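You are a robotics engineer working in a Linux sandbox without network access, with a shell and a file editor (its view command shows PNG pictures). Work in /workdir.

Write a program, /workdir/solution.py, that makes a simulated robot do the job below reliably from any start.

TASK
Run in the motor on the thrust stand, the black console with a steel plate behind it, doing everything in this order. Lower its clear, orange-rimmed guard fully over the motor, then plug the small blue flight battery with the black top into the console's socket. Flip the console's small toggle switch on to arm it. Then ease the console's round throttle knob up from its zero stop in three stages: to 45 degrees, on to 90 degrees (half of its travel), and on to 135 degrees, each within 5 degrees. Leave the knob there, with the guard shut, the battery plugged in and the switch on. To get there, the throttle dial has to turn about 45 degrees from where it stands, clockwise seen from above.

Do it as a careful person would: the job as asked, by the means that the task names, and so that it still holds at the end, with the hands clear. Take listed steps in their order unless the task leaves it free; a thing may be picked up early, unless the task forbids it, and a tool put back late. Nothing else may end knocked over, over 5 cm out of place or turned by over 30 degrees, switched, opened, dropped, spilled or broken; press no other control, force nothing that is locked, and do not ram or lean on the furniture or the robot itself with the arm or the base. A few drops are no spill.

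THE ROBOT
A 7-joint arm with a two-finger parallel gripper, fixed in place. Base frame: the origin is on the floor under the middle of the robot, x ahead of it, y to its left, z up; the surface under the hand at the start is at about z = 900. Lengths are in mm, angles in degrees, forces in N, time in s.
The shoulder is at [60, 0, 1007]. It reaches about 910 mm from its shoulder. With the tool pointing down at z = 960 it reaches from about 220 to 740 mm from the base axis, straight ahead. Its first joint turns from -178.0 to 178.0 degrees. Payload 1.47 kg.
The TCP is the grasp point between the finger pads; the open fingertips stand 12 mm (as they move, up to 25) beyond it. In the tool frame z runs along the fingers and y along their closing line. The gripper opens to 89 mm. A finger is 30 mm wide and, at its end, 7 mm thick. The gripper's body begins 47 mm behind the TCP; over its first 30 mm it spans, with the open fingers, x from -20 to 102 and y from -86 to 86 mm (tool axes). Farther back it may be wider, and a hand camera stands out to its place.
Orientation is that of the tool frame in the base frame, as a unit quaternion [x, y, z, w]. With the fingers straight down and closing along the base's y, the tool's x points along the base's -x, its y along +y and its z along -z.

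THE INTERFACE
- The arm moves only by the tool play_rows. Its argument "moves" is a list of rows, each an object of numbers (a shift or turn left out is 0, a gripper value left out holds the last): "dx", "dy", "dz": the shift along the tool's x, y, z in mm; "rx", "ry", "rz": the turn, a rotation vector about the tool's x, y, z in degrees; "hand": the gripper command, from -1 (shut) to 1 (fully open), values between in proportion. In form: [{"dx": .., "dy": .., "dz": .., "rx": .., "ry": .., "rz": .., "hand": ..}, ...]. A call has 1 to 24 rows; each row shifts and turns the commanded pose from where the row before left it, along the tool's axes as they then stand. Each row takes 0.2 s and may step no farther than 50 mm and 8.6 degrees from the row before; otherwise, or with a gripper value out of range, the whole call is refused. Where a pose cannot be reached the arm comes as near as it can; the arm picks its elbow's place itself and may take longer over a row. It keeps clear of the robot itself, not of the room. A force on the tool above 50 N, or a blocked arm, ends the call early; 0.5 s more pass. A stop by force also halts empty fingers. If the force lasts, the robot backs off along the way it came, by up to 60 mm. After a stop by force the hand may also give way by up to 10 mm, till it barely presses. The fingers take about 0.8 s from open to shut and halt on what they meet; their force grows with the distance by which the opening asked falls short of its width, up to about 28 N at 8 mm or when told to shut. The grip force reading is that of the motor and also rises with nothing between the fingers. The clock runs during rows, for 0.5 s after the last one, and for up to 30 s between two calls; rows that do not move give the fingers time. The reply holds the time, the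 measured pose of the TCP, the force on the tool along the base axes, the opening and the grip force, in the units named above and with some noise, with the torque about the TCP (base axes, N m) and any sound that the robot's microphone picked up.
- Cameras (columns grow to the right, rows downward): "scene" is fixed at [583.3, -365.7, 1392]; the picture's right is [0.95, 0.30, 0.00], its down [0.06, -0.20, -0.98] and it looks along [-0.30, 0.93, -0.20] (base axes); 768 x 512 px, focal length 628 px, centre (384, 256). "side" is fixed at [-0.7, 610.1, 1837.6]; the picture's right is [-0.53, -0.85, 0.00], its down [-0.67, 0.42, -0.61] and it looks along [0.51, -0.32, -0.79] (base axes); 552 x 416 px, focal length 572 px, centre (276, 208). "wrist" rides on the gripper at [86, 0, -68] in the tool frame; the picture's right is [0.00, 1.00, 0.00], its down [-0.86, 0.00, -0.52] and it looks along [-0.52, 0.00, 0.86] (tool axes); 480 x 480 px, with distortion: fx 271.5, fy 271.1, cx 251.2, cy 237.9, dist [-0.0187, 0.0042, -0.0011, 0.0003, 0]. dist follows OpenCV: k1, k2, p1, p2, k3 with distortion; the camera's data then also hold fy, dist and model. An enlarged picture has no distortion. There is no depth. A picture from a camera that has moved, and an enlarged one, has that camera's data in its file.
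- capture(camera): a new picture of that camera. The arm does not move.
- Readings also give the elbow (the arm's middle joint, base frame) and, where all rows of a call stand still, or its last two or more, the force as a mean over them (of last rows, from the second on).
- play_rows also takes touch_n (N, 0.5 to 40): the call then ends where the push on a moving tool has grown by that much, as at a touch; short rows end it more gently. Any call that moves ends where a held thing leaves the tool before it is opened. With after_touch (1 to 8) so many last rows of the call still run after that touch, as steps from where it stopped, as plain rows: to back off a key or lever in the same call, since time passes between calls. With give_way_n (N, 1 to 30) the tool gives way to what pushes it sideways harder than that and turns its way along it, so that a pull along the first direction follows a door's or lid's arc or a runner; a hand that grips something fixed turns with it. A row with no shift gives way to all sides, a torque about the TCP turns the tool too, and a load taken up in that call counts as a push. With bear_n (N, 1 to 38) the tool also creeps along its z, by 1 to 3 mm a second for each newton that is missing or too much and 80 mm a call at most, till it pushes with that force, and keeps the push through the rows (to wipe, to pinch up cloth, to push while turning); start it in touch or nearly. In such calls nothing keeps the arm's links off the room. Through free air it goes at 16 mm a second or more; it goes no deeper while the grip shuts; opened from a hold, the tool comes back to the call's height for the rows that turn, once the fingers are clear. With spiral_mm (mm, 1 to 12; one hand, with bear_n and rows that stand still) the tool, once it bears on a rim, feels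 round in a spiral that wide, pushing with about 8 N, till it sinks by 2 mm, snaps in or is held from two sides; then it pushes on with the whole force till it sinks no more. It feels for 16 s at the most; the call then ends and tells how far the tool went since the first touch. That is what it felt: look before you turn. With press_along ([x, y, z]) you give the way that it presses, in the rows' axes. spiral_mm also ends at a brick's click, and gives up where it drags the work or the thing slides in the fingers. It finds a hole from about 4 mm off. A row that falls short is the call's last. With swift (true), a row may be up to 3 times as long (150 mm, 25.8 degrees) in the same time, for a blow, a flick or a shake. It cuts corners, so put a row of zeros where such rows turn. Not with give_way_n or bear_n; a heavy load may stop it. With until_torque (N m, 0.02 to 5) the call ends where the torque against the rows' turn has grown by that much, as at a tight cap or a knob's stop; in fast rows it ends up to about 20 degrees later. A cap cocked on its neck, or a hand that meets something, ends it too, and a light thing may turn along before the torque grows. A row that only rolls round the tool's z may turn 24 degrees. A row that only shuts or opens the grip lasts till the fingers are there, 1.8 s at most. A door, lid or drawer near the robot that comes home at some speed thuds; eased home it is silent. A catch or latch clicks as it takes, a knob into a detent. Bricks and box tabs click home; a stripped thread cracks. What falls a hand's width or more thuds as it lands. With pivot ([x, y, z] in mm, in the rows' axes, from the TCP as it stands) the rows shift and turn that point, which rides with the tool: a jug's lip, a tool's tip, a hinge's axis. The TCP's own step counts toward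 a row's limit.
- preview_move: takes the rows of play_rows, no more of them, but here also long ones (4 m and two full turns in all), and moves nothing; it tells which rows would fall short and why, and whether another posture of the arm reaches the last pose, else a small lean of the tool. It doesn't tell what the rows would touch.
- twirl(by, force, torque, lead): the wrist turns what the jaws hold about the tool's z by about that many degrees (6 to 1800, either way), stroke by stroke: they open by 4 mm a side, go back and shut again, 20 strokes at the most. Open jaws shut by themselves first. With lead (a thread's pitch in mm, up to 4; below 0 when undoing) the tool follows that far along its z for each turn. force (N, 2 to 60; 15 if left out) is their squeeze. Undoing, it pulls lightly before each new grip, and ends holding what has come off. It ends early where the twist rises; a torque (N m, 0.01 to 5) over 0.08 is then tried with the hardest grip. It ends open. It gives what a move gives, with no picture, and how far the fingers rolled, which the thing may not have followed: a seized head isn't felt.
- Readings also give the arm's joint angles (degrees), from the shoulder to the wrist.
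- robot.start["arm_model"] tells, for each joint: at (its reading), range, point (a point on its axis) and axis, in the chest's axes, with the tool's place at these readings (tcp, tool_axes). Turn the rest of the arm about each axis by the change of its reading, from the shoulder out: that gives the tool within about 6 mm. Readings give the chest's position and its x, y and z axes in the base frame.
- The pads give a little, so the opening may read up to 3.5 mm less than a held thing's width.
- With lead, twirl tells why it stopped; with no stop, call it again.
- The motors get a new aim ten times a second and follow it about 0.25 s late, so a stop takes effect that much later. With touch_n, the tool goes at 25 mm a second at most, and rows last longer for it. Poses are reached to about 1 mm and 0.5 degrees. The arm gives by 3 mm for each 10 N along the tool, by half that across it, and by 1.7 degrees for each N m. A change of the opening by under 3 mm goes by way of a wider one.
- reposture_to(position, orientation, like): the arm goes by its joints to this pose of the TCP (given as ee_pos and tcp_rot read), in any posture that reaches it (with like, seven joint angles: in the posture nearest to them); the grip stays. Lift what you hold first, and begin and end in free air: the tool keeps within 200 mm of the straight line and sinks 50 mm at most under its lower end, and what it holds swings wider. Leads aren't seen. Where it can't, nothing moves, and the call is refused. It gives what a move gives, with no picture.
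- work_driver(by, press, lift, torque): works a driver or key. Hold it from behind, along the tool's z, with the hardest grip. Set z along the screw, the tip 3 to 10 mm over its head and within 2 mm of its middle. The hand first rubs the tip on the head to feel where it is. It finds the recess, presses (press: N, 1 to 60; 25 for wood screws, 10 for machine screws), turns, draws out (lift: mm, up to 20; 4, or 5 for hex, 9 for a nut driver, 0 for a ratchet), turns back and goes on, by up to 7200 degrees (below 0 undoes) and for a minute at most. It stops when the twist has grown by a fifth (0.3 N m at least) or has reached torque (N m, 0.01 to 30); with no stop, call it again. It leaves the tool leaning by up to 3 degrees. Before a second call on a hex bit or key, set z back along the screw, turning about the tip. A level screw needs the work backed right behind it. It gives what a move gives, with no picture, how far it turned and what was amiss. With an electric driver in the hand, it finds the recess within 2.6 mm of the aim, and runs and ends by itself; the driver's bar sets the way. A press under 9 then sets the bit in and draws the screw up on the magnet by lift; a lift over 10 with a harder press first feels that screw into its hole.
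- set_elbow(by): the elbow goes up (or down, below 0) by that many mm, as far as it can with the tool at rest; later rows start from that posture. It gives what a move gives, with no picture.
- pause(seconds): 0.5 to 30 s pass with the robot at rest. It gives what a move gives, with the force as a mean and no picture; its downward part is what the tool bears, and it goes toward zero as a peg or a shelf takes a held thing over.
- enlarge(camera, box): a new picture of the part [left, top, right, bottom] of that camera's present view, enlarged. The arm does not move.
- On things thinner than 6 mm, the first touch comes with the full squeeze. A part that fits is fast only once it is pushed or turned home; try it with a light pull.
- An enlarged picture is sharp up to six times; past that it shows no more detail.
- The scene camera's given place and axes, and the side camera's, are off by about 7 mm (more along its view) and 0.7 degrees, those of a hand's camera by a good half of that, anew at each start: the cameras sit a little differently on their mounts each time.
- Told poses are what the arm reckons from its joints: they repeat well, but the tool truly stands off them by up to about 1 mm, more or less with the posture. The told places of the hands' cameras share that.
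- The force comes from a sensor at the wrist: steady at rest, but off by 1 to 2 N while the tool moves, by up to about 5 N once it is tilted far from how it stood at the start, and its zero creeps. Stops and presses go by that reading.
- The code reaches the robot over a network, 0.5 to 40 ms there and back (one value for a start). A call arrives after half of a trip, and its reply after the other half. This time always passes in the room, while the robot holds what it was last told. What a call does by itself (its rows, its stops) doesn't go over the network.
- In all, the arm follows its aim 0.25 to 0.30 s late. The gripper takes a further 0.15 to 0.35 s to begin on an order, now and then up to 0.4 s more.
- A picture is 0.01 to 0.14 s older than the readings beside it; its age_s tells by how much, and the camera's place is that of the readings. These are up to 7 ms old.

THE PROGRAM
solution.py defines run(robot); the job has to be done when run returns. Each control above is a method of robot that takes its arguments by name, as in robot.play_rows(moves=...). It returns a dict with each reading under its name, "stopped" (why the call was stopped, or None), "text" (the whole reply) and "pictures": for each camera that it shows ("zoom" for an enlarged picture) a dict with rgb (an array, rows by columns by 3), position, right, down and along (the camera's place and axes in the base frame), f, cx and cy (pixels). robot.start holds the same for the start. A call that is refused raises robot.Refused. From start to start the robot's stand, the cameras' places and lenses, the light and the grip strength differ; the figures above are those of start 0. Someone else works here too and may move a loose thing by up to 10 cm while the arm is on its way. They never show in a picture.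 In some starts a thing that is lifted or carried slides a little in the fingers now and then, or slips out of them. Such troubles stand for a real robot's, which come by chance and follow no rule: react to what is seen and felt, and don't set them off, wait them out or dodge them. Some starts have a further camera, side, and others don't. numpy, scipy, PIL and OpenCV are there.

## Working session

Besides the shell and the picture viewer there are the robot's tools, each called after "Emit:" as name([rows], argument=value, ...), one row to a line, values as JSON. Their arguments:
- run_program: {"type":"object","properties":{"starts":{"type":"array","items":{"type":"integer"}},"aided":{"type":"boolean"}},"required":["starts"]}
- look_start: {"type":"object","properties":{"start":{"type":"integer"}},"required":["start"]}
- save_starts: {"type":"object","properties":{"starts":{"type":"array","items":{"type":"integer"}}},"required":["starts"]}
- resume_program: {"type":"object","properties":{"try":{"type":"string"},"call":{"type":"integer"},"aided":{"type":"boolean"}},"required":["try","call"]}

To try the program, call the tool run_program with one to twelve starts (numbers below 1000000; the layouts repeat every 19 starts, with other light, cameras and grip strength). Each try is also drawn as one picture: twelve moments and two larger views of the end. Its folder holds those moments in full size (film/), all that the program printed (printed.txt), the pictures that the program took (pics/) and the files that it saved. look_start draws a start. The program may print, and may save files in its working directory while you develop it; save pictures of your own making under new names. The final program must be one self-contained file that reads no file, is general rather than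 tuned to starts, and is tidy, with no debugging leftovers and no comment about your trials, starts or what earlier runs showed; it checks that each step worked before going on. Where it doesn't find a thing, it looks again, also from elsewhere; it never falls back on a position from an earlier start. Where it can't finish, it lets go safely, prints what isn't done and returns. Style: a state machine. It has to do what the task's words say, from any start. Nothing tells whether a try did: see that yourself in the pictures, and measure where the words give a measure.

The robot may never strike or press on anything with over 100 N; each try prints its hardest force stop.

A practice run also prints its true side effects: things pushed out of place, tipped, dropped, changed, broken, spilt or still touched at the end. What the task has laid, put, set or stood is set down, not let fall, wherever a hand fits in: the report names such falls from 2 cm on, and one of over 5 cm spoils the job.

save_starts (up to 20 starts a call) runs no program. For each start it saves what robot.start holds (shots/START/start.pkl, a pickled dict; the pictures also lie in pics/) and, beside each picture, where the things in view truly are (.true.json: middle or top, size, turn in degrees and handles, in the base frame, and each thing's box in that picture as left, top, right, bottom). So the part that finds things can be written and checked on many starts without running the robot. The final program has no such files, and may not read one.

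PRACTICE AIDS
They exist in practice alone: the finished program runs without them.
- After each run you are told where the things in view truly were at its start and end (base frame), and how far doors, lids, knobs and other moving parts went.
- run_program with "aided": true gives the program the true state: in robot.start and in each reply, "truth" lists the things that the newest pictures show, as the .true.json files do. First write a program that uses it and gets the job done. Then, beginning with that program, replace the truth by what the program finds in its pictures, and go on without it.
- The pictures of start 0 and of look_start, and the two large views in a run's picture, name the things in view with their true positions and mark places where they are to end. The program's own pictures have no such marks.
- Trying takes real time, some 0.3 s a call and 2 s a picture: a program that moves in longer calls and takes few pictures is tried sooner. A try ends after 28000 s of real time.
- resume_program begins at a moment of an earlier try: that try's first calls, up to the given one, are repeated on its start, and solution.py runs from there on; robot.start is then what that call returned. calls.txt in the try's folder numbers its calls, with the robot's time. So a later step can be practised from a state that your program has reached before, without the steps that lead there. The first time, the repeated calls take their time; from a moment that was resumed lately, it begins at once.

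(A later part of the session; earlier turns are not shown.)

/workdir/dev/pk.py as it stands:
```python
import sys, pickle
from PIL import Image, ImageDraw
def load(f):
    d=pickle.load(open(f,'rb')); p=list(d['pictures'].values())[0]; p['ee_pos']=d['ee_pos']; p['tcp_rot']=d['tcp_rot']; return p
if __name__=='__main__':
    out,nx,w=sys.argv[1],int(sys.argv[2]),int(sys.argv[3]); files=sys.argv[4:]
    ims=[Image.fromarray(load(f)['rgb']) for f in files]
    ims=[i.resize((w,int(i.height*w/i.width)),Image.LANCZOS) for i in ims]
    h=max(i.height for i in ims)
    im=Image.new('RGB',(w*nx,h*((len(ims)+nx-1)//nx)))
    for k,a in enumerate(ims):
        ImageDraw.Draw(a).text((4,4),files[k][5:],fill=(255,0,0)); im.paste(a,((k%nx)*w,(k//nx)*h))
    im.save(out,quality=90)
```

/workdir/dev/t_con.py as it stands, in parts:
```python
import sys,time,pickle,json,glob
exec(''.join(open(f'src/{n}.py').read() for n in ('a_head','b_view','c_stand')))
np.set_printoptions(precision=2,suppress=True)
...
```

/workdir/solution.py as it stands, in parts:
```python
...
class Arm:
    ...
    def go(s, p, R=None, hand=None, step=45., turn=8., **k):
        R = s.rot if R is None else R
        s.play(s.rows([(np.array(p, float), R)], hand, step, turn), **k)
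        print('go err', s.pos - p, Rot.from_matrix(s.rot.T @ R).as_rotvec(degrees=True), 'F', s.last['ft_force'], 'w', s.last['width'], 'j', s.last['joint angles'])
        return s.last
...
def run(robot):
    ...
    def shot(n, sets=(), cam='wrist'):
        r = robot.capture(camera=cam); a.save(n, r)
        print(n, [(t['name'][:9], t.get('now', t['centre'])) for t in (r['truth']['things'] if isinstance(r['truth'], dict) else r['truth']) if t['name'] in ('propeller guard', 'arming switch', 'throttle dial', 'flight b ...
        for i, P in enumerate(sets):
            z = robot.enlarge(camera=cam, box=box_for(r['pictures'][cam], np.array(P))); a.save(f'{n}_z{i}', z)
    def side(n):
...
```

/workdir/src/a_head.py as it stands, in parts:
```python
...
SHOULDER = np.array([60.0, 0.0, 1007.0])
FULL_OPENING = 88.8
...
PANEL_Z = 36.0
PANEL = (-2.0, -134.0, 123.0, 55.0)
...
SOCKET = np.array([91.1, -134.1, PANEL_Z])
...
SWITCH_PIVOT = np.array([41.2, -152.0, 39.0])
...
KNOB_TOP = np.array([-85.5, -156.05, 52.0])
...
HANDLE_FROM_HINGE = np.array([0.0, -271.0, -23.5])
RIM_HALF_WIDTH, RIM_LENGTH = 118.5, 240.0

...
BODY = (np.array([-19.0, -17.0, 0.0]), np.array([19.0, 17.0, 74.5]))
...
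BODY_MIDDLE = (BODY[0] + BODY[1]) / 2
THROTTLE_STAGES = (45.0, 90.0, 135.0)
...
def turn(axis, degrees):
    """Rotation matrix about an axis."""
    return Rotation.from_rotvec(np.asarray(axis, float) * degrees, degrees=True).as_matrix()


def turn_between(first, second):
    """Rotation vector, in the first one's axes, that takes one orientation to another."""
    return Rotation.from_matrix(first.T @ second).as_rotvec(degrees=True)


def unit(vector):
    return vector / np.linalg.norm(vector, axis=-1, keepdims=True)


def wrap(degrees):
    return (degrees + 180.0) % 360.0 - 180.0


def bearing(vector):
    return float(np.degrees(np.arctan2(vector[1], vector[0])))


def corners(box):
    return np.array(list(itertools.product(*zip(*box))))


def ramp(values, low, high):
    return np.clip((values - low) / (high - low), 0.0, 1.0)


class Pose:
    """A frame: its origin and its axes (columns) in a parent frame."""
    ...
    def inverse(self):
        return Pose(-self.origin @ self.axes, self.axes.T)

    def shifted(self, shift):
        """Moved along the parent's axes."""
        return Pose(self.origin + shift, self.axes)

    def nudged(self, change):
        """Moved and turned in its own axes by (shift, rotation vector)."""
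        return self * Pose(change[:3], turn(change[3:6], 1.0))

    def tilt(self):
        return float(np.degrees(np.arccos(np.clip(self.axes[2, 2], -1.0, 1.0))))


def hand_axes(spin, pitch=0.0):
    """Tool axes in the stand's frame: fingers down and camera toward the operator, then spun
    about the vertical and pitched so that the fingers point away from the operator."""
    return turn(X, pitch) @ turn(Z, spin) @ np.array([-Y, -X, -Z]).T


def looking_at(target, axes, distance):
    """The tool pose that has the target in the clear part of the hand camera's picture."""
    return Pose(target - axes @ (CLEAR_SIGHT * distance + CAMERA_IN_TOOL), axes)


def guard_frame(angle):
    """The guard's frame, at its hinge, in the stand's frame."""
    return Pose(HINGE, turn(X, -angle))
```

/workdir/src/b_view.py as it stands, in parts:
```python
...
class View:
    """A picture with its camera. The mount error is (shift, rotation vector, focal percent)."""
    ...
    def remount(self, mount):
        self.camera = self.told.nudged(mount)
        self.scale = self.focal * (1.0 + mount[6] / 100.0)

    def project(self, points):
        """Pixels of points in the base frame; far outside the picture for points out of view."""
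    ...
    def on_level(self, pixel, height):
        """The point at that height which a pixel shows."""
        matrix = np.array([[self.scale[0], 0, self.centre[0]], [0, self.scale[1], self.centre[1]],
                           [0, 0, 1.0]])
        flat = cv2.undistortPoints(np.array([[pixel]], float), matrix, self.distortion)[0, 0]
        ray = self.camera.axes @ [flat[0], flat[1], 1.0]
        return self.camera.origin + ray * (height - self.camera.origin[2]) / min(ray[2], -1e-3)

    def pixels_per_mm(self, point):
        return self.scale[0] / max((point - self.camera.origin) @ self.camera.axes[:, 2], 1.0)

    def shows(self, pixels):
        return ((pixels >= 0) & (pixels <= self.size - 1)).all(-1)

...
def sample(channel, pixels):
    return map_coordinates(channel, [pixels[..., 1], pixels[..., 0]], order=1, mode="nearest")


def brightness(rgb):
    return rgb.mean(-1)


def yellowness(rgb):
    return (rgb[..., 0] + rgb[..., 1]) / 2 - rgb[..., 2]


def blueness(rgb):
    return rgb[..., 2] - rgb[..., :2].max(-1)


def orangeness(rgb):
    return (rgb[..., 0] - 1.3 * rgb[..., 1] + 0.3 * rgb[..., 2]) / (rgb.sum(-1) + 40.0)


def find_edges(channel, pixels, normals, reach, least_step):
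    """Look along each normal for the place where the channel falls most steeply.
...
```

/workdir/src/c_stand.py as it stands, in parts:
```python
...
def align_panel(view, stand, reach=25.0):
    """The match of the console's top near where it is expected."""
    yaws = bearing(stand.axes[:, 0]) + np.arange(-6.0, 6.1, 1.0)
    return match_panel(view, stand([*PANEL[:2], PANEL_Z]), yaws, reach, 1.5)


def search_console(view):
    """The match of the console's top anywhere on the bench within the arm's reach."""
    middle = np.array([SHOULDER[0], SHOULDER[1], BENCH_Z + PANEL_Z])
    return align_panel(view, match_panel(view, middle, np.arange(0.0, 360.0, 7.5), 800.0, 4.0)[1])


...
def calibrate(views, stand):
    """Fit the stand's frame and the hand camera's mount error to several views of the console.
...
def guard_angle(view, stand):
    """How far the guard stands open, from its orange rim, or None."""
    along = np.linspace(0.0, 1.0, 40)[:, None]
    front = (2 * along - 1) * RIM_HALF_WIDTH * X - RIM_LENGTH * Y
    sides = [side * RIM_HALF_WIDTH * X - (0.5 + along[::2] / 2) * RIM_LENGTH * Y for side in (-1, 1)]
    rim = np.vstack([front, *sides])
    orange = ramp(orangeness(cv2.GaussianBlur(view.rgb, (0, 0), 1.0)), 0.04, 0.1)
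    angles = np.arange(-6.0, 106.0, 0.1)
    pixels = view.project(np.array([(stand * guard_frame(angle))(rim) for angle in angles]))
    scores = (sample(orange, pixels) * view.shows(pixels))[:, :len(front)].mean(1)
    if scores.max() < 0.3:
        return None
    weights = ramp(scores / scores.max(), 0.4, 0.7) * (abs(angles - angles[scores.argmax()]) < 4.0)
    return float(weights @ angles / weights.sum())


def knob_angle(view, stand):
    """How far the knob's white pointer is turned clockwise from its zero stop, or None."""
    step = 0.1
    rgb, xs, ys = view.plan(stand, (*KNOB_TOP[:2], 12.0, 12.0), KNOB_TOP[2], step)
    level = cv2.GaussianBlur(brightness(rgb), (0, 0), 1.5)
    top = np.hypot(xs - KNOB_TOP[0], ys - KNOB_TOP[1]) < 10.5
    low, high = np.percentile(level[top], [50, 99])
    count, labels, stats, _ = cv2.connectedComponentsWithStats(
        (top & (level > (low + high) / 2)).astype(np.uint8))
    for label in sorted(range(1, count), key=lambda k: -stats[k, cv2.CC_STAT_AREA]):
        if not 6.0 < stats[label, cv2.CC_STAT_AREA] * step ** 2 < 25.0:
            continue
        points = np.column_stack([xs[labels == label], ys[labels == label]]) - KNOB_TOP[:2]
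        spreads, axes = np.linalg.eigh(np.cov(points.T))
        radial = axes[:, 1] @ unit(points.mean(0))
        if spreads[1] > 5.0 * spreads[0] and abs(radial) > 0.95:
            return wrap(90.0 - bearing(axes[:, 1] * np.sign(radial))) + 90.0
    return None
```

```bash
cd /workdir; cat > src/d_battery.py <<'EOF'
# ---------------------------------------------------------------- seeing the battery

def patch(axis, level, first, second, counts):
    """A grid of points on a face across an axis; the spans are along the two other axes."""
    spans = [np.linspace(*span, count) for span, count in zip((first, second), counts)]
    spans.insert(axis, [level])
    return np.array(list(itertools.product(*spans)))


def battery_patches():
    """Sample points on the battery as (colour, importance, points, outward normal)."""
    patches = [("light", 2.0, patch(2, 79.0, (5, 9), (-5, 5), (2, 4)), Z),
               ("dark", 1.0, patch(2, 74.5, (-15, 15), (-13, 13), (5, 2)), Z),
               ("dark", 1.0, patch(2, 74.5, (-14, -6), (-6, 6), (2, 2)), Z),
               ("dark", 1.0, patch(2, 0.0, (-15, 15), (-13, 13), (4, 2)), -Z),
               ("dark", 1.0, patch(1, -17.0, (-2, 2), (4, 15), (2, 3)), -Y),
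               ("yellow", 1.0, patch(1, 24.0, (-2, 2), (5, 15), (2, 3)), Y)]
    for side in (-1, 1):
        patches += [
            ("blue", 1.0, patch(0, side * 19.3, (-12, 12), (6, 67), (4, 8)), side * X),
            ("blue", 1.0, patch(1, side * 17.3, (-17, 17), (24, 58), (2, 4)), side * Y),
            ("light", 1.0, patch(1, side * 17.3, (-12, 12), (23, 56), (4, 4)), side * Y),
            ("dark", 1.0, patch(1, side * 17.0, (-14, 14), (66, 71), (4, 2)), side * Y),
            ("dark", 1.0, patch(1, side * 17.0, (-14, 14), (4, 15), (2, 3)), side * Y),
            ("yellow", 1.0, patch(0, side * 4.0, (20, 22), (5, 15), (1, 3)), side * X)]
    return patches


def box_edges(box, inset=0.0):
    """The edges of a box as (start, end, the normals of the two faces that meet there)."""
    low, high = box[0] + inset, box[1] - inset
    for axis in range(3):
        others = [k for k in range(3) if k != axis]
        for sides in itertools.product((-1, 1), repeat=2):
            normals = [np.eye(3)[k] * side for k, side in zip(others, sides)]
            start = np.where(normals[0] + normals[1] > 0, high, low)
            yield start, start + np.eye(3)[axis] * (high - low), normals


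def battery_lines(eye):
    """The battery's edges that show from a point in its frame, as
    (start, end, a direction away from the inside, tint that is high inside, rounding)."""
    lines = []
    for box, tint, rounding in ((BODY, "dark", 2.0), (TOP_PLUG, "light", 0.6)):
        for start, end, normals in box_edges(box, rounding):
            facing = [normal @ (eye - start) > 0 for normal in normals]
            if facing[0] == facing[1]:
                continue
            if tint == "dark" and start[2] != end[2]:
                lines += [(start * [1, 1, 0] + Z * low, start * [1, 1, 0] + Z * high,
                           sum(normals), tint, rounding) for low, high in ((4, 16), (63, 71))]
            elif tint == "dark" or start[2] + end[2] > 2 * BODY[1][2] + 2 or facing[0] or not facing[1]:
                lines.append((start, end, sum(normals), tint, rounding))
    for side in (-1, 1):
        if unit(eye - [side * 19.3, 0, 37]) @ X * side > 0.15:
            lines += [([side * 19.3, -13, z], [side * 19.3, 13, z], away, "blue", 0.0)
                      for z, away in ((2.0, -Z), (70.5, Z))]
            lines += [([side * 19.0, flank * 15.7, low], [side * 19.0, flank * 15.7, high],
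                       flank * Y, "blue", 0.0)
                      for flank in (-1, 1) for low, high in ((4, 16), (63, 69))]
        if unit(eye - [0, side * 17.3, 37]) @ Y * side > 0.15:
            y = side * 17.3
            lines += [([flank * 15, y, 23], [flank * 15, y, 57], flank * X, "light", 0.0)
                      for flank in (-1, 1)]
            lines += [([-13, y, z], [13, y, z], away, "light", 0.0)
                      for z, away in ((19.0, -Z), (59.5, Z))]
    return lines


class BatteryView:
    """A view with the colour maps by which the battery is known."""

    PATCHES = battery_patches()
    HALO = [(np.linspace(start, end, 7)[1:-1], normals)
            for start, end, normals in box_edges(BODY, -3.0)]

    def __init__(self, view):
        self.view = view
        rgb = cv2.GaussianBlur(view.rgb, (0, 0), 0.7)
        level = brightness(rgb) / np.percentile(brightness(rgb), 80)
        total = rgb.sum(-1) + 40.0
        blue = ramp(blueness(rgb) / total, 0.07, 0.15)
        light = ramp(level, 0.45, 0.7) * (1 - blue)
        yellow = ramp(yellowness(rgb) / total, 0.12, 0.2)
        self.colours = {"blue": blue, "light": light, "dark": (1 - blue - light) * (1 - yellow),
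                        "yellow": yellow}
        self.tints = {"blue": 2.0 * blueness(rgb) / total, "light": level, "dark": -level}

    def blue_spots(self):
        """Pixels in the middle of blue spots that could be the battery's."""
        mask = cv2.morphologyEx((self.colours["blue"] > 0.6).astype(np.uint8), cv2.MORPH_CLOSE,
                                np.ones((3, 3), np.uint8))
        _, _, stats, middles = cv2.connectedComponentsWithStats(mask)
        spots = []
        for (_, _, width, height, area), middle in zip(stats[1:], middles[1:]):
            scale = self.view.pixels_per_mm(self.view.on_level(middle, BENCH_Z + 40.0))
            if area > max(6, 25 * scale ** 2) and max(width, height) < 130 * scale:
                spots.append((area / scale ** 2, middle))
        return [middle for _, middle in sorted(spots, key=lambda spot: -spot[0])[:4]]

    def tally(self, origins, axes):
        """For many poses, by colour: the weight of the samples in sight and of those that match."""
        eyes = np.einsum("nij,ni->nj", axes, self.view.camera.origin - origins)

        def look(points, colour):
            pixels = self.view.project(points @ axes.transpose(0, 2, 1) + origins[:, None])
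            return sample(self.colours[colour], pixels) * self.view.shows(pixels)

        sums = {colour: np.zeros((2, len(origins))) for colour in (*self.colours, "clear")}
        for colour, importance, points, normal in self.PATCHES:
            weight = importance * np.maximum(unit(eyes - points.mean(0)) @ normal - 0.1, 0.0)
            sums[colour] += weight * len(points), weight * look(points, colour).sum(1)
        for points, normals in self.HALO:
            sight = eyes - points.mean(0)
            outline = (sight @ normals[0]) * (sight @ normals[1]) < 0
            sums["clear"] += outline * len(points), outline * (1 - look(points, "blue")).sum(1)
        return np.array(list(sums.values()))

    def edges(self, pose, reach):
        """Points of the battery's edges, the pixels where they show, their normals and offsets."""
        scale = self.view.pixels_per_mm(pose(BODY_MIDDLE))
        rows = [np.zeros((0, 8))]
        for start, end, away, tint, rounding in battery_lines(
                pose.inverse()(self.view.camera.origin)):
            points = np.linspace(start, end, 3 + int(np.linalg.norm(np.subtract(end, start)) / 4))
            pixels = self.view.project(pose(points))
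            normal = unit((pixels[-1] - pixels[0])[::-1] * [1, -1])
            normal *= np.sign(normal @ (self.view.project(pose(points[0] + away)) - pixels[0]))
            offsets = np.array([rounding * self.view.pixels_per_mm(point) for point in pose(points)])
            normals = np.tile(normal, (len(points), 1))
            seen, found = find_edges(self.tints[tint], pixels + offsets[:, None] * normals, normals,
                                     round(max(reach * scale, 2.0)), 0.2)
            rows.append(np.column_stack([points, seen, normals, offsets])[found & self.view.shows(seen)])
        return np.vstack(rows)


def battery_scores(views, origins, axes):
    """How well each pose of the battery explains the views, from 0 to 1."""
    weights, matches = sum(view.tally(origins, axes) for view in views).transpose(1, 0, 2)
    shares = (matches + 0.8 * 2.0) / (weights + 2.0)
    return np.prod(np.maximum(shares, 0.02) ** np.array([1, 1, 1, 0.3, 1])[:, None], axis=0) ** 0.5


def battery_score(views, pose):
    return float(battery_scores(views, pose.origin[None], pose.axes[None])[0])


def search_battery(views, seeds, spread, rounds=8):
    """Improve on the seed poses by random steps of shrinking size, spread being (mm, degrees of
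    tilt, degrees of turn). Returns the best score and pose."""
    random = np.random.default_rng(0)
    axes = np.array([seed.axes for seed in seeds])
    middles = np.array([seed(BODY_MIDDLE) for seed in seeds])
    scores = battery_scores(views, middles - axes @ BODY_MIDDLE, axes)
    for shrink in 0.8 ** np.arange(rounds):
        kept = np.argsort(-scores)[:24]
        axes, middles, rows = axes[kept], middles[kept], np.arange(len(kept))
        steps = random.normal(size=(len(kept), 40, 6)) * spread * shrink
        steps[:, 0] = 0.0
        turns = Rotation.from_rotvec(steps[..., 3:].reshape(-1, 3), degrees=True).as_matrix()
        axes = turns @ np.repeat(axes, 40, axis=0)
        middles = (middles[:, None] + steps[..., :3]).reshape(-1, 3)
        scores = battery_scores(views, middles - axes @ BODY_MIDDLE, axes)
        best = rows * 40 + scores.reshape(-1, 40).argmax(1)
        axes, middles, scores = axes[best], middles[best], scores[best]
    best = scores.argmax()
    return float(scores[best]), Pose(middles[best] - axes[best] @ BODY_MIDDLE, axes[best])


def resting_poses(view, pixel, floors):
    """Poses of the battery, standing or lying on floors at those heights, that put a blue part of
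    it on a pixel."""
    rests = [np.eye(3), turn(X, 180), turn(X, 90), turn(X, -85), turn(Y, 90), turn(Y, -90)]
    poses = []
    for floor, rest, yaw in itertools.product(floors, rests, np.arange(0.0, 360.0, 12.0)):
        axes = turn(Z, yaw) @ rest
        height = floor - ((corners(BODY) - BODY_MIDDLE) @ axes.T)[:, 2].min()
        sight = unit(view.camera.origin - view.on_level(pixel, height)) @ axes
        spots = [np.sign(sight[0]) * 19.3 * X] if abs(sight[0]) > 0.1 else []
        if abs(sight[0]) < 0.4:
            spots += [np.sign(sight[1]) * 17.3 * Y + flank * 17.0 * X for flank in (-1, 1)]
        for spot in spots:
            middle = view.on_level(pixel, height + (axes @ spot)[2]) - axes @ spot
            poses.append(Pose(middle - axes @ BODY_MIDDLE, axes))
    return poses


def fit_battery(views, pose, anchor, spread):
    """Settle the battery's pose on its edges in the views. It is held near the anchor pose by the
    spread of (shift, rotation vector) in its own axes."""
    def cost(change, tolerance):
        moved = pose.nudged(change)
        errors = np.concatenate([
            (((view.view.project(moved(rows[:, :3])) - rows[:, 3:5]) * rows[:, 5:7]).sum(1)
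             + rows[:, 7]) / view.view.pixels_per_mm(pose(BODY_MIDDLE))
            for view, rows in zip(views, edges)]) / tolerance
        drift = anchor.inverse() * moved
        drift = np.r_[drift(BODY_MIDDLE) - BODY_MIDDLE, turn_between(np.eye(3), drift.axes)]
        return np.r_[np.sign(errors) * np.sqrt(np.log1p(errors ** 2)), drift / spread]

    for reach in (4.0, 2.5, 1.5, 1.0):
        edges = [view.edges(pose, reach) for view in views]
        pose = pose.nudged(least_squares(cost, np.zeros(6), args=(reach / 3,)).x)
    return pose


EOF
cat > dev/lib.py <<'EOF'
import sys,time,pickle,json,glob
sys.path.insert(0,'dev')
from pk import load
exec(''.join(open(f'src/{n}.py').read() for n in ('a_head','b_view','c_stand','d_battery')))
np.set_printoptions(precision=2,suppress=True)
def overlay(v,pose,crop=True):
    im=v.view.rgb.astype('u1').copy()
    u=v.view.project(pose(corners(BODY))); c=(u.max(0)+u.min(0))/2; h=(u.max(0)-u.min(0)).max()/2+15; k=400/(2*h)
    A=np.array([[k,0,200-k*c[0]],[0,k,200-k*c[1]]]); im=cv2.warpAffine(im,A,(400,400),flags=cv2.INTER_CUBIC)
    f=lambda p:tuple(int(round(x)) for x in A@[*p,1])
    for r in v.edges(pose,1.5):
        cv2.circle(im,f(v.view.project(pose(r[:3]))+r[7]*r[5:7]),1,(255,0,0),-1); cv2.circle(im,f(r[3:5]),1,(0,255,0),-1)
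    return im
def show(p,st): 
    q=st.inverse()*p; return f'{q.origin} rv {turn_between(np.eye(3),q.axes)}'
EOF
cat > dev/t_cal.py <<'EOF'
from lib import *
ims=[]
for r,s in {'runs/004_start1':(629,-459,-135.),'runs/004_start3':(494,523,-45.)}.items():
    st=Pose([s[0]+6,s[1]-5,900],turn(Z,s[2]+1))
    for idx in ((0,1,2,4),(1,2,3,5),(0,1,2,3,4,5)):
        t=time.time(); stand,mount=calibrate([View(load(f'{r}/con{i}_z0.pkl')) for i in idx],st)
        print(stand.origin,bearing(stand.axes[:,0]),mount,time.time()-t)
    print('knob',[knob_angle(View(load(f'{r}/con{i}_z2.pkl'),mount),stand) for i in range(6)])
    V=[BatteryView(View(load(f'{r}/bat{i}_z0.pkl'),mount)) for i in range(3)]
    ov=BatteryView(View(load(f'{r}/over.pkl'),mount))
    for v in [ov]+V:
        for px in v.blue_spots():
            t=time.time(); sc,p=search_battery([v],resting_poses(v.view,px,[900.]),[3,3,1,1,1,6]); print(' spot',px,f'{sc:.2f}',show(p,stand),f'{time.time()-t:.1f}')
    p=fit_battery(V,p,p,np.array([20.]*6)); print(show(p,stand),battery_score(V,p))
    for v in V:
        a=stand*Pose([170,-229,0],np.eye(3)); q=fit_battery([v],p,a,np.array([20,20,.3,.3,.3,20])); print('  single',show(q,stand),battery_score([v],q))
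    ims+= [overlay(v,p) for v in V]
r='runs/005_start3'
print('guard',[guard_angle(View(load(f'{r}/{n}.pkl'),mount),stand) for n in ('guard0','guard0_z0','guard1','guard1_z0','guard2','guard4','guard5','bat3','end','con2')])
print('knob',[knob_angle(View(load(f'{r}/kn{i}b_z0.pkl'),mount),stand) for i in range(3)])
v=BatteryView(View(load(f'{r}/bat1.pkl'),mount)); q=fit_battery([v],p,p,np.array([20,1,20,1,20,1])); print(show(q,stand),battery_score([v],q)); ims.append(overlay(v,q)); ims.append(ims[-1]*0)
cv2.imwrite('v/a.png',np.vstack([np.hstack(ims[:4]),np.hstack(ims[4:])])[...,::-1])
EOF
python3 dev/t_cal.py
```

```text
[ 628.54 -457.71  900.28] -134.8338408397812 [-0.66  3.07  0.28 -0.07  0.33 -0.65  0.13] 0.48503971099853516
[ 629.07 -457.88  899.94] -134.70580881490054 [-0.51  3.28  0.36  0.07  0.35 -0.74  0.28] 0.43790507316589355
[ 628.89 -457.69  900.08] -134.72760959852863 [-0.58  3.16  0.46 -0.01  0.35 -0.74  0.18] 0.6797332763671875
knob [0.21026823509959058, -0.5864892554251924, 0.22240680021744197, -0.038848086298230555, -0.09495857565246979, 0.3133967285851611]
 spot [313.61 190.75] 0.87 [ 173.6  -227.45   -2.59] rv [ 2.89 -3.2   6.04] 0.3
 spot [273.85 110.7 ] 0.91 [ 168.13 -227.23   -0.13] rv [ 1.11  0.26 -0.62] 0.3
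 spot [249.02 184.01] 0.84 [ 169.39 -233.48   72.6 ] rv [177.4   -0.27  -0.63] 0.3
 spot [207.99 104.68] 0.90 [ 172.04 -227.36   -0.03] rv [ 1.71 -2.78  2.64] 0.3
[ 169.05 -230.41   -0.51] rv [-0.13  0.11  0.23] 0.9008176411218397
  single [ 169.68 -230.16    0.07] rv [-0.04 -0.02  0.  ] 0.8647379200272164
  single [ 168.89 -230.3     0.13] rv [-0.23  0.11 -0.05] 0.8913280008933586
  single [ 168.76 -230.33   -0.01] rv [-0.08  0.06  0.16] 0.8601388104876448
[494.29 523.76 900.48] -44.817997212069756 [ 1.5  -2.71 -0.06  0.18  0.1  -0.56  0.09] 0.457136869430542
[494.1  523.44 900.95] -44.80862543374689 [ 1.29 -2.24 -0.9   0.19  0.15 -0.49  0.23] 0.43238258361816406
[494.2  523.81 900.52] -44.75483398258629 [ 1.31 -2.69 -0.24  0.17  0.15 -0.58  0.14] 0.7259643077850342
knob [0.043100617538812, -0.931377365125968, -0.38337528710309243, -0.0731772478285393, -0.2941351351011008, 0.1931082247338054]
 spot [313.98 196.68] 0.87 [ 171.82 -226.76   -0.58] rv [ 3.18 -3.44  5.36] 0.3
 spot [254.75 150.08] 0.92 [ 169.99 -227.84   -0.89] rv [ 1.09 -1.05 -0.52] 0.3
 spot [249.37 209.33] 0.51 [ 157.08 -227.19    0.04] rv [ -2.71  -0.16 164.59] 0.3
 spot [212.14 152.96] 0.91 [ 171.91 -228.88    0.91] rv [ 0.9  -1.24 -1.59] 0.3
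[ 169.72 -230.42   -0.59] rv [ 0.03 -0.12  0.23] 0.9008724362748075
  single [ 170.16 -230.3     0.03] rv [ 0.16 -0.06  0.02] 0.872807630681526
  single [ 169.15 -230.29   -0.12] rv [-0.23  0.07 -0.07] 0.8917355709508341
  single [ 169.75 -230.4    -0.21] rv [-0.   -0.12  0.09] 0.8559222742285527
guard [60.0131286764696, 59.93330674525894, 59.44097615763424, 59.683160645962346, 59.377402753054625, -1.1595769479760907, -1.2250835295962523, -2.0619309609946317, None, 19.068305194767326]
knob [44.492013073159995, 89.12107276769012, 133.776084123722]
[ 168.99 -231.49   -1.83] rv [-0.09  1.32 -0.67] 0.8357347230751421
```

View /workdir/v/a.png

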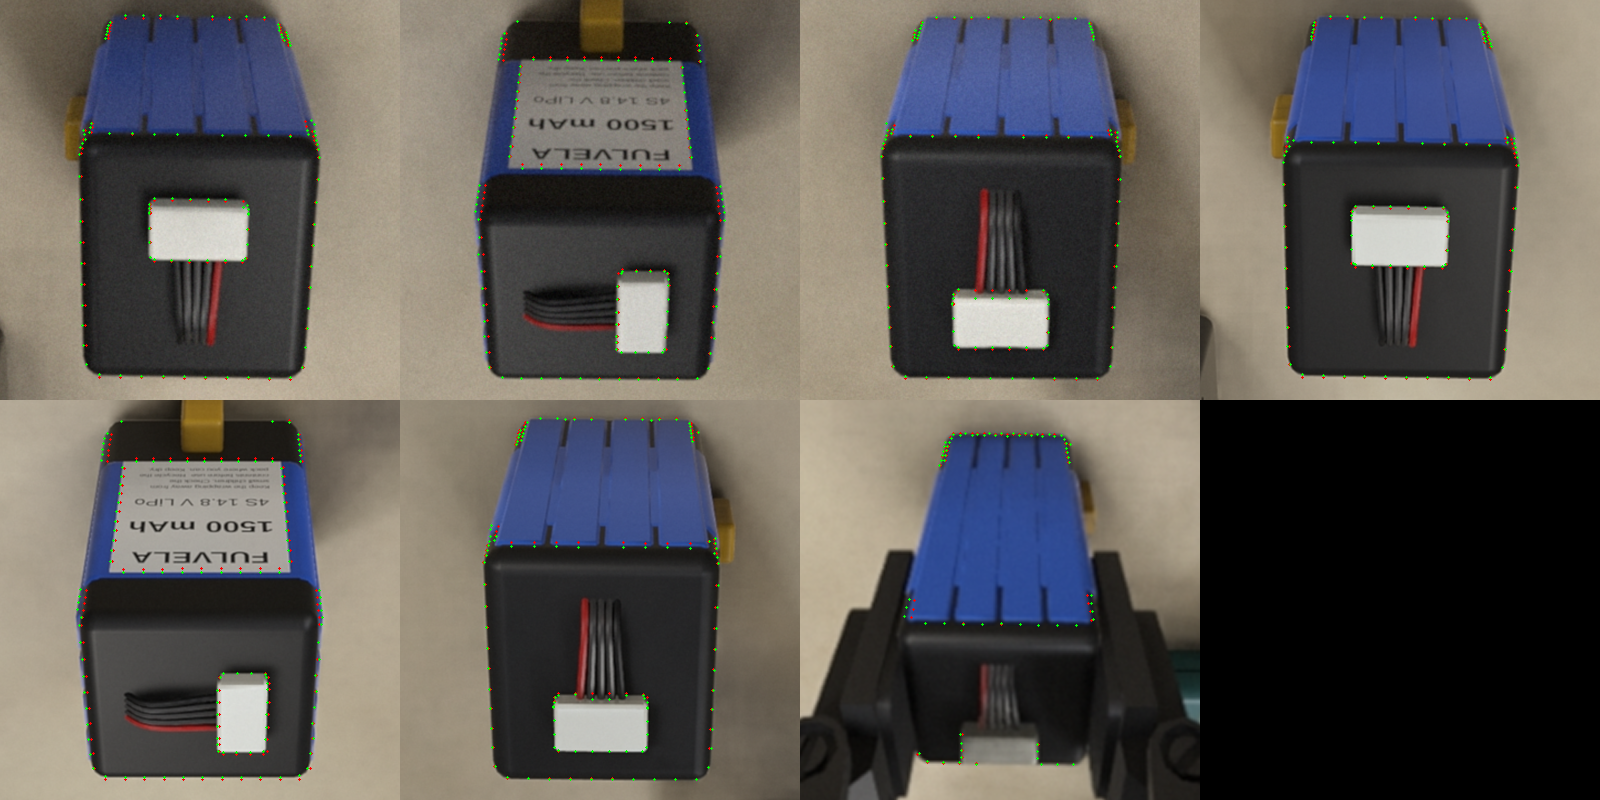

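```bash
cd /workdir; cat > dev/t_rim.py <<'EOF'
from lib import *
import lib
r='runs/004_start3'
stand,mount=calibrate([View(load(f'{r}/con{i}_z0.pkl')) for i in range(6)],Pose([494,523,900],turn(Z,-45)))
r='runs/005_start3'; V=[View(load(f'{r}/{n}.pkl'),mount) for n in ('guard0','guard0_z0','guard1','guard1_z0','guard2','guard4','guard5','bat3')]
T=np.array([60]*5+[0]*3); H0=HINGE.copy()
for L in (236,238,240,242):
    lib.RIM_LENGTH=L
    print(L,np.array([guard_angle(v,stand) for v in V])-T)
EOF
python3 dev/t_rim.py
```

```text
236 [ 1.26  1.17 -0.09  0.17 -0.1  -1.48 -1.67 -3.4 ]
238 [ 0.63  0.55 -0.33 -0.07 -0.37 -1.32 -1.44 -2.72]
240 [ 0.01 -0.07 -0.56 -0.32 -0.62 -1.16 -1.23 -2.06]
242 [-0.59 -0.66 -0.79 -0.55 -0.86 -1.   -1.   -1.45]
```

```bash
cd /workdir; python3 - <<'EOF'
import re
p='src/a_head.py'; s=open(p).read()
s=s.replace("RIM_HALF_WIDTH, RIM_LENGTH = 118.5, 240.0","RIM_CORNER = np.array([119.5, -243.0, -3.7])")
open(p,'w').write(s)
p='src/c_stand.py'; s=open(p).read()
a=s.index("    along = np.linspace(0.0, 1.0, 40)"); b=s.index("def knob_angle")
s=s[:a]+'''    ends = RIM_CORNER, RIM_CORNER * [-1, 1, 1]
    front = np.linspace(*ends, 40)
    rim = np.vstack([front, *(np.linspace(end, end * [1, 0.3, 1], 12) for end in ends)])
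    orange = ramp(orangeness(cv2.GaussianBlur(view.rgb, (0, 0), 1.0)), 0.04, 0.1)
    angles = np.arange(-6.0, 106.0, 0.1)
    pixels = view.project(np.array([(stand * guard_frame(angle))(rim) for angle in angles]))
    hits = sample(orange, pixels) * view.shows(pixels)
    scores = hits[:, :len(front)].mean(1)
    best = (scores + hits[:, len(front):].mean(1)).argmax()
    if scores[best] < 0.5:
        return None
    weights = ramp(scores / scores[best], 0.4, 0.7) * (abs(angles - angles[best]) < 4.0)
    return float(weights @ angles / weights.sum())


'''+s[b:]
open(p,'w').write(s)
p='src/d_battery.py'; s=open(p).read()
s=s.replace("for flank in (-1, 1)]\n        for spot","for flank in (-1, 0, 1)]\n        for spot")
s=s.replace('''            elif tint == "dark" or start[2] + end[2] > 2 * BODY[1][2] + 2 or facing[0] or not facing[1]:
''','''            else:
''')
open(p,'w').write(s)
EOF
cat > src/e_arm.py <<'EOF'
# ---------------------------------------------------------------- the arm

class Setback(Exception):
    """A step didn't go as it should."""


class Arm:
    """Moves in the base frame. Rows count from the commanded pose, which is tracked as `aim`."""

    ROW_TIME = 0.2

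    def __init__(self, robot):
        self.robot = robot
        self.reply = robot.start
        self.aim = self.pose
        self.readings_in_aim = 1
        self.heard = ""

    @property
    def pose(self):
        return Pose(self.reply["ee_pos"], Rotation.from_quat(self.reply["tcp_rot"]).as_matrix())

    @property
    def width(self):
        return self.reply["width"]

    @property
    def force(self):
        return np.array(self.reply.get("mean force", self.reply["ft_force"]), float)

    def take(self, reply):
        self.reply = reply
        self.heard += " " + str(reply.get("heard", ""))
        if reply["stopped"]:
            self.aim, self.readings_in_aim = self.pose, 1
        return reply["stopped"]

    def follow(self, poses, speed=200.0, rate=40.0, opening=None, **options):
        """Move through the poses at no more than speed (mm/s) and rate (degrees/s).
        Returns why it stopped early, or None."""
        steps = []
        for pose in poses:
            start = steps[-1] if steps else self.aim
            shift, spin = pose.origin - start.origin, turn_between(start.axes, pose.axes)
            seconds = max(np.linalg.norm(shift) / speed, np.linalg.norm(spin) / rate)
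            count = max(1, int(np.ceil(seconds / self.ROW_TIME)))
            steps += [Pose(start.origin + shift * part, start.axes @ turn(spin, part))
                      for part in np.arange(1, count + 1) / count]
        for first in range(0, len(steps), 24):
            rows = []
            for step in steps[first:first + 24]:
                change = [*self.aim.inverse()(step.origin), *turn_between(self.aim.axes, step.axes)]
                rows.append(dict(zip(("dx", "dy", "dz", "rx", "ry", "rz"), map(float, change))))
                self.aim = step
            if opening is not None:
                rows[0]["hand"] = self.hand_for(opening)
            if self.take(self.robot.play_rows(moves=rows, **options)):
                return self.reply["stopped"]
        return None

    def move(self, *poses, **options):
        """Move through free air, and make sure that the tool got there."""
        stopped = self.follow(poses, **options)
        miss = self.pose.origin - self.aim.origin
        twist = turn_between(self.aim.axes, self.pose.axes)
        if stopped or np.linalg.norm(miss) > 6.0 or np.linalg.norm(twist) > 3.0:
            self.aim, self.readings_in_aim = self.pose, 1
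            raise Setback(stopped or "the arm fell short of a pose")
        self.readings_in_aim += 1
        share = max(1.0 / self.readings_in_aim, 0.15)
        self.aim = Pose(self.aim.origin + share * miss, self.aim.axes @ turn(twist, share))

    def reposture(self, pose):
        """Go to a pose by the joints, ending with the elbow up and the wrist unwound."""
        heading = bearing(pose.origin - SHOULDER)
        like = [heading, 0.0, 0.0, 70.0, 0.0, 110.0, wrap(heading - bearing(pose.axes[:, 0]))]
        stopped = self.take(self.robot.reposture_to(
            position=pose.origin.tolist(), like=like,
            orientation=Rotation.from_matrix(pose.axes).as_quat().tolist()))
        self.aim, self.readings_in_aim = self.pose, 1
        if stopped:
            raise Setback(stopped)

    def raise_elbow(self):
        self.take(self.robot.set_elbow(by=200.0))

    def hand_for(self, opening):
        return float(np.clip(2.0 * opening / FULL_OPENING - 1.0, -1.0, 1.0))

    def grip(self, opening):
        """Set the fingers to an opening, 0 being the full squeeze. Returns the width reached."""
        self.take(self.robot.play_rows(moves=[{"hand": self.hand_for(opening)}, {}]))
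        return self.width

    def wait(self, seconds):
        self.take(self.robot.pause(seconds=seconds))


EOF
cat > src/f_job.py <<'EOF'
# ---------------------------------------------------------------- the job

class Job:
    """Each state is a method that does one step, checks it and returns the next state."""

    def __init__(self, robot):
        self.robot = robot
        self.arm = Arm(robot)
        self.mount = np.zeros(7)
        self.lens = View(robot.start["pictures"]["wrist"])
        self.lens_in_tool = self.arm.pose.inverse() * self.lens.told
        self.stand = None
        self.battery = None
        self.hold = None
        self.stages = list(THROTTLE_STAGES)

    def run(self):
        state = self.find_stand
        for _ in range(40):
            print("STATE", state.__name__, self.arm.reply["time_s"], self.arm.reply["joint angles"])
            try:
                state = state()
            except Setback as setback:
                print("SETBACK", setback)
                return
            if state is None:
                return

    def at(self, point, spin=-90.0, pitch=0.0):
        """A tool pose given in the stand's frame."""
        return self.stand * Pose(point, hand_axes(spin, pitch))

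    def local(self, pose):
        """A pose of the base frame in the stand's frame."""
        return self.stand.inverse() * pose

    def look(self, points=None):
        """A hand-camera view, enlarged around points of the base frame if they are given."""
        if points is None:
            return View(self.robot.capture(camera="wrist")["pictures"]["wrist"], self.mount)
        self.lens.told = self.arm.pose * self.lens_in_tool
        self.lens.remount(self.mount)
        pixels = self.lens.project(points)
        side = int(np.clip(np.ptp(pixels, axis=0).max() + 20, 80, self.lens.size.min()))
        corner = np.clip((pixels.min(0) + pixels.max(0) - side) / 2, 0, self.lens.size - side)
        box = [int(value) for value in (*corner, *(corner + side))]
        return View(self.robot.enlarge(camera="wrist", box=box)["pictures"]["zoom"], self.mount)

    def panel_corners(self):
        middle, half = np.array([*PANEL[:2], PANEL_Z]), np.array([*PANEL[2:], 0.0])
        return self.stand(corners((middle - half, middle + half)))

    def find_stand(self):
        score, self.stand = max((search_console(View(picture))
                                 for picture in self.robot.start["pictures"].values()),
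                                key=lambda match: match[0])
        self.arm.reposture(self.at([0, -300, 400]))
        score, self.stand = align_panel(self.look(), self.stand, 80.0)
        return self.survey_stand

    def survey_stand(self):
        views = []
        for spin, pitch in ((-30, 20), (-100, 40), (-160, 25), (-220, 25), (-280, 20)):
            pose = looking_at([*PANEL[:2], PANEL_Z], hand_axes(spin, pitch), 310.0)
            self.arm.move(self.stand * pose)
            views.append(self.look(self.panel_corners()))
        self.stand, self.mount = calibrate(views, self.stand)
        print("stand", self.stand.origin, bearing(self.stand.axes[:, 0]), self.mount)
        self.arm.move(self.at([0, -280, 330], -90, 30))
        return self.lower_guard

    def on_handle(self, angle, back=0.0):
        axes = hand_axes(-90.0, 55.0)
        return self.stand * Pose(guard_frame(angle)(HANDLE_FROM_HINGE) - (12.0 + back) * axes[:, 2], axes)

    def lower_guard(self):
        arm = self.arm
        arm.move(self.at([0, -270, 350], -90, 55))
        print(arm.reply["joint angles"], arm.reply["elbow"])
        arm.raise_elbow()
        print(arm.reply["joint angles"], arm.reply["elbow"], arm.reply["time_s"])
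        angle = guard_angle(self.look(), self.stand)
        print("guard", angle)
        arm.move(self.on_handle(angle, 50.0), opening=36.0)
        arm.move(self.on_handle(angle), speed=25.0, touch_n=8.0)
        print("bar", arm.grip(0.0))
        s = arm.follow([self.on_handle(a) for a in np.arange(angle, 5.0, -1.5)[1:]], speed=40.0)
        print(s, arm.force, arm.heard)
        s = arm.follow([self.on_handle(a) for a in np.arange(5.0, -2.0, -0.35)], speed=10.0, touch_n=6.0)
        print(s, arm.force, arm.heard, self.local(arm.pose).origin)
        arm.grip(22.0)
        arm.move(self.on_handle(0.0, 40.0), speed=60.0)
        arm.move(self.on_handle(0.0, 150.0), opening=FULL_OPENING)
        print("guard", guard_angle(self.look(), self.stand))
        return self.find_battery

    def find_battery(self):
        arm = self.arm
        arm.move(self.at([40, -250, 330]), opening=FULL_OPENING)
        arm.raise_elbow()
        view = BatteryView(self.look())
        floors = self.stand.origin[2] + np.array([0.0, PANEL_Z])
        found = [search_battery([view], resting_poses(view.view, pixel, floors), [3, 3, 1, 1, 1, 6])
                 for pixel in view.blue_spots()]
        for score, pose in found:
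            print("cand", score, self.local(pose).origin, pose.tilt())
        middle = max(found, key=lambda match: match[0])[1](BODY_MIDDLE)
        views, seeds = [], []
        for spin in (-150.0, -90.0):
            arm.move(looking_at(middle, self.stand.axes @ hand_axes(spin), 240.0))
            views.append(BatteryView(self.look(corners((middle - 50.0, middle + 50.0)))))
            for pixel in views[-1].blue_spots()[:2]:
                seeds += resting_poses(views[-1].view, pixel, floors)
        score, pose = search_battery(views, seeds, [4, 4, 4, 4, 4, 6])
        self.battery = fit_battery(views, pose, pose, np.full(6, 20.0))
        local = self.local(self.battery)
        print("battery", score, battery_score(views, self.battery), local.origin, turn_between(np.eye(3), local.axes))
        if self.battery.tilt() > 5:
            return None
        return self.pick_battery

    def pick_battery(self):
        arm = self.arm
        foot = Pose(self.battery.origin, turn(Z, bearing(self.battery.axes[:, 0])))
        yaw = bearing(self.local(foot).axes[:, 0])
        spin = -90.0 if abs(wrap(yaw + 80.0)) < 130.0 else -270.0
        grasp = Pose([0, 0, 70.0], hand_axes(spin))
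        arm.move((foot * grasp).shifted(60.0 * Z), opening=60.0)
        view = BatteryView(self.look(foot(corners(BODY))))
        foot = fit_battery([view], foot, foot, np.array([20, 20, 0.3, 0.3, 0.3, 20]))
        print("foot", battery_score([view], foot), self.local(foot).origin)
        if battery_score([view], foot) < 0.65:
            return self.find_battery
        foot = Pose(foot.origin, turn(Z, bearing(foot.axes[:, 0])))
        arm.move(foot * grasp, speed=25.0, touch_n=5.0)
        print("width", arm.grip(0.0))
        self.hold = arm.pose.inverse() * foot
        return self.carry_battery

    def see_hold(self):
        expected = self.arm.pose * self.hold
        view = BatteryView(self.look(np.vstack([expected(corners(BODY))])))
        seen = fit_battery([view], expected, expected, np.array([10, 0.5, 10, 0.5, 10, 0.5]))
        change = expected.inverse() * seen
        print("hold", battery_score([view], seen), change.origin, turn_between(np.eye(3), change.axes), self.arm.width, self.arm.force)
        self.hold = self.arm.pose.inverse() * seen

    def holding(self, battery):
        return battery * self.hold.inverse()

    def carry_battery(self):
        arm = self.arm
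        try:
            arm.move(arm.aim.shifted(60.0 * Z), speed=60.0)
            print("lifted", arm.width, arm.reply["time_s"])
            arm.move(self.holding(self.stand * Pose(SOCKET + 24.0 * Z, np.eye(3))), speed=80.0)
            print("over", arm.width, arm.reply["time_s"])
        except Setback as setback:
            print("lost", setback, self.local(arm.pose).origin, arm.reply["time_s"], arm.heard)
            arm.wait(1.0)
        if arm.width < 25:
            arm.move(arm.aim.shifted(60.0 * Z))
            return self.find_battery
        return self.plug_battery

    def plug_battery(self):
        arm = self.arm
        self.see_hold()
        seat = self.stand * Pose(SOCKET, np.eye(3))
        arm.move(self.holding(seat.shifted(17.0 * Z)), speed=30.0)
        self.see_hold()
        for z in (12, 9, 6, 4, 2, 0, -2, -4):
            s = arm.follow([self.holding(seat.shifted(z * Z))], speed=10.0, touch_n=25.0)
            print(z, s, self.local(arm.pose * self.hold).origin - SOCKET, arm.force, arm.heard, arm.width)
        self.see_hold()
        for z in (2, 2, 2):
            s = arm.follow([arm.aim.shifted(z * Z)], speed=5.0, touch_n=20.0)
            print(z, s, self.local(arm.pose * self.hold).origin - SOCKET, arm.force, arm.heard, arm.width)
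        arm.follow([self.holding(seat.shifted(-3 * Z))], speed=10.0, touch_n=25.0)
        arm.follow([self.holding(seat)], speed=10.0)
        arm.grip(55.0)
        arm.move(arm.aim.shifted(70.0 * Z), speed=60.0)
        view = BatteryView(self.look(seat(corners(BODY))))
        seen = fit_battery([view], seat, seat, np.array([3, 3, 10, 5, 5, 5]))
        print("seated", battery_score([view], seen), self.local(seen).origin - SOCKET, turn_between(seat.axes, seen.axes))
        return self.arm_switch

    def arm_switch(self):
        arm = self.arm
        def views():
            for spin, pitch in ((-60, 10), (-90, 0)):
                arm.move(self.stand * looking_at(SWITCH_PIVOT + [-15, 0, 0], hand_axes(spin, pitch), 230.0))
                self.look(self.stand(corners((SWITCH_PIVOT - [15, 20, 0], SWITCH_PIVOT + [15, 20, 30]))))
            self.look(self.panel_corners())
        views()
        x, y, _ = SWITCH_PIVOT
        arm.move(self.at([x, y - 33, 150], -90, 15), opening=0.0)
        arm.move(self.at([x, y - 33, 76], -90, 15), speed=60.0)
        arm.heard = ""
        s = arm.follow([self.at([x, y - 4, 76], -90, 15)], speed=10.0, touch_n=5.0)
        print("switch", s, self.local(arm.pose).origin, arm.force, arm.heard)
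        arm.move(self.at([x, y - 30, 85], -90, 15), self.at([x, y - 33, 170], -90, 15), speed=80.0)
        arm.grip(FULL_OPENING)
        views()
        return self.turn_knob

    def turn_knob(self):
        arm = self.arm
        arm.move(self.at(KNOB_TOP + 140 * Z, -35), opening=44.0)
        arm.raise_elbow()
        for stage in self.stages:
            arm.move(self.at(KNOB_TOP + 70 * Z, -35))
            angle = knob_angle(self.look(self.stand(corners((KNOB_TOP - 14, KNOB_TOP + 14)))), self.stand)
            arm.move(self.at(KNOB_TOP + 35 * Z, -35))
            arm.move(self.at(KNOB_TOP + 12 * Z, -35), speed=25.0, touch_n=5.0)
            print("knob", angle, arm.grip(0.0), arm.force)
            print(arm.follow([arm.aim.nudged([0, 0, 0, 0, 0, stage - angle])], rate=15.0), arm.force)
            arm.wait(1.0)
            arm.grip(44.0)
            arm.move(arm.aim.shifted(40.0 * Z), speed=80.0)
        arm.move(self.at(KNOB_TOP + 70 * Z, -35))
        print("knob", knob_angle(self.look(self.stand(corners((KNOB_TOP - 14, KNOB_TOP + 14)))), self.stand))
        arm.move(self.at([0, -240, 280], -90, 25), opening=FULL_OPENING)
        print("guard", guard_angle(self.look(), self.stand))


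def run(robot):
    Job(robot).run()
EOF
cat > dev/build.sh <<'EOF'
#!/bin/bash
cd /workdir; cat src/[a-z]_*.py > solution.py
[ -n "$1" ] && cat "$@" >> solution.py
python3 -m py_compile solution.py && wc -l solution.py
EOF
chmod +x dev/build.sh
cat > dev/quiet.py <<'EOF'


import builtins
np.set_printoptions(precision=1, suppress=True)
_log = open('log.txt', 'w')
def print(*a):
    builtins.print(*[round(x, 2) if isinstance(x, float) else (x[:40] if isinstance(x, str) and x.startswith('stopped') else x) for x in a], file=_log, flush=True)
EOF
dev/build.sh dev/quiet.py
```

```text
929 solution.py
```

Emit:
run_program(starts=[3,1])

```text
start 3: the program ran to its end; ended at 21 s after 13 calls; force stops 0; side effects: none; picture: runs/006_start3/film.png
truly, at the start (base frame, mm): propeller guard middle [553.0, 582.0, 1110.0], turned to 60.0 degrees (shut 0.0, open 100.0); thrust stand middle [494.0, 523.0, 923.0], turned -45.0 degrees; arming switch middle [413.0, 382.0, 951.0], turned to -0.0 degrees (shut 0.0, open 40.0); throttle dial middle [324.0, 472.0, 944.0], turned to 0.0 degrees (shut 0.0, open 180.0); flight battery middle [455.0, 243.0, 939.0], turned -45.0 degrees
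truly, at the end (base frame, mm): propeller guard middle [553.0, 582.0, 1110.0], turned to 60.0 degrees (shut 0.0, open 100.0); thrust stand middle [494.0, 523.0, 923.0], turned -45.0 degrees; arming switch middle [413.0, 382.0, 951.0], turned to -0.0 degrees (shut 0.0, open 40.0); throttle dial middle [324.0, 472.0, 944.0], turned to 0.0 degrees (shut 0.0, open 180.0); flight battery middle [455.0, 243.0, 939.0], turned -45.0 degrees; propeller nut middle [530.0, 559.0, 971.0], turned -45.0 degrees; cell tester button middle [556.0, 203.0, 923.0], slid to -0.0 (shut 0.0, open 2.0); small anticlockwise propeller middle [253.0, 580.0, 904.0], turned 45.0 degrees; thrust stand motor middle [530.0, 559.0, 954.0], turned to -0.0 degrees (shut 0.0, open 360.0); cell tester middle [587.0, 234.0, 916.0], turned -45.0 degrees; small anticlockwise propeller middle [616.0, 383.0, 904.0], turned -45.0 degrees; ultrasonic bath start button middle [244.0, 654.0, 941.0], slid to -0.0 (shut 0.0, open 2.0)
truly, parts that move: propeller guard turns from 0 (shut) to 100 (open) degrees: 60 at the start, 60 to 60 on the way, 60 at the end; arming switch turns from 0 (shut) to 40 (open) degrees: -0 at the start, -0 to -0 on the way, -0 at the end; throttle dial turns from 0 (shut) to 180 (open) degrees: 0 at the start, 0 to 0 on the way, 0 at the end; thrust stand motor turns from 0 (shut) to 360 (open) degrees: -0 at the start, -0 to -0 on the way, -0 at the end; cell tester button slides from 0 (shut) to 2 (open) mm: -0 at the start, -0 to -0 on the way, -0 at the end; ultrasonic bath start button slides from 0 (shut) to 2 (open) mm: -0 at the start, -0 to -0 on the way, -0 at the end; ultrasonic bath lid turns from 0 (shut) to 100 (open) degrees: -0 at the start, -0 to -0 on the way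, -0 at the end; charger mode dial turns from 0 (shut) to 120 (open) degrees: 0 at the start, 0 to 0 on the way, 0 at the end

start 1: the program ran to its end; ended at 23 s after 13 calls; force stops 0; side effects: none; picture: runs/006_start1/film.png
truly, at the start (base frame, mm): propeller guard middle [687.0, -518.0, 1110.0], turned to 60.0 degrees (shut 0.0, open 100.0); thrust stand middle [629.0, -459.0, 923.0], turned -135.0 degrees; throttle dial middle [578.0, -288.0, 944.0], turned to 0.0 degrees (shut 0.0, open 180.0)
truly, at the end (base frame, mm): propeller guard middle [687.0, -518.0, 1110.0], turned to 60.0 degrees (shut 0.0, open 100.0); thrust stand middle [629.0, -459.0, 923.0], turned -135.0 degrees; arming switch middle [488.0, -378.0, 951.0], turned to -0.0 degrees (shut 0.0, open 40.0); throttle dial middle [578.0, -288.0, 944.0], turned to 0.0 degrees (shut 0.0, open 180.0); flight battery middle [349.0, -419.0, 939.0], turned -135.0 degrees; small anticlockwise propeller middle [686.0, -218.0, 904.0], turned -45.0 degrees; propeller nut middle [665.0, -495.0, 971.0], turned -135.0 degrees; cell tester button middle [309.0, -521.0, 923.0], slid to -0.0 (shut 0.0, open 2.0); thrust stand motor middle [665.0, -495.0, 954.0], turned to -0.0 degrees (shut 0.0, open 360.0); cell tester middle [340.0, -551.0, 916.0], turned -135.0 degrees; ultrasonic bath start button middle [760.0, -208.0, 941.0], slid to -0.0 (shut 0.0, open 2.0); small anticlockwise propeller middle [489.0, -580.0, 904.0], turned -135.0 degrees
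truly, parts that move: propeller guard turns from 0 (shut) to 100 (open) degrees: 60 at the start, 60 to 60 on the way, 60 at the end; throttle dial turns from 0 (shut) to 180 (open) degrees: 0 at the start, 0 to 0 on the way, 0 at the end; arming switch turns from 0 (shut) to 40 (open) degrees: -0 at the start, -0 to -0 on the way, -0 at the end; thrust stand motor turns from 0 (shut) to 360 (open) degrees: -0 at the start, -0 to -0 on the way, -0 at the end; ultrasonic bath start button slides from 0 (shut) to 2 (open) mm: -0 at the start, -0 to -0 on the way, -0 at the end; cell tester button slides from 0 (shut) to 2 (open) mm: -0 at the start, -0 to -0 on the way, -0 at the end; ultrasonic bath lid turns from 0 (shut) to 100 (open) degrees: -0 at the start, -0 to -0 on the way, -0 at the end; charger mode dial turns from 0 (shut) to 120 (open) degrees: 0 at the start, 0 to 0 on the way, 0 at the end
```

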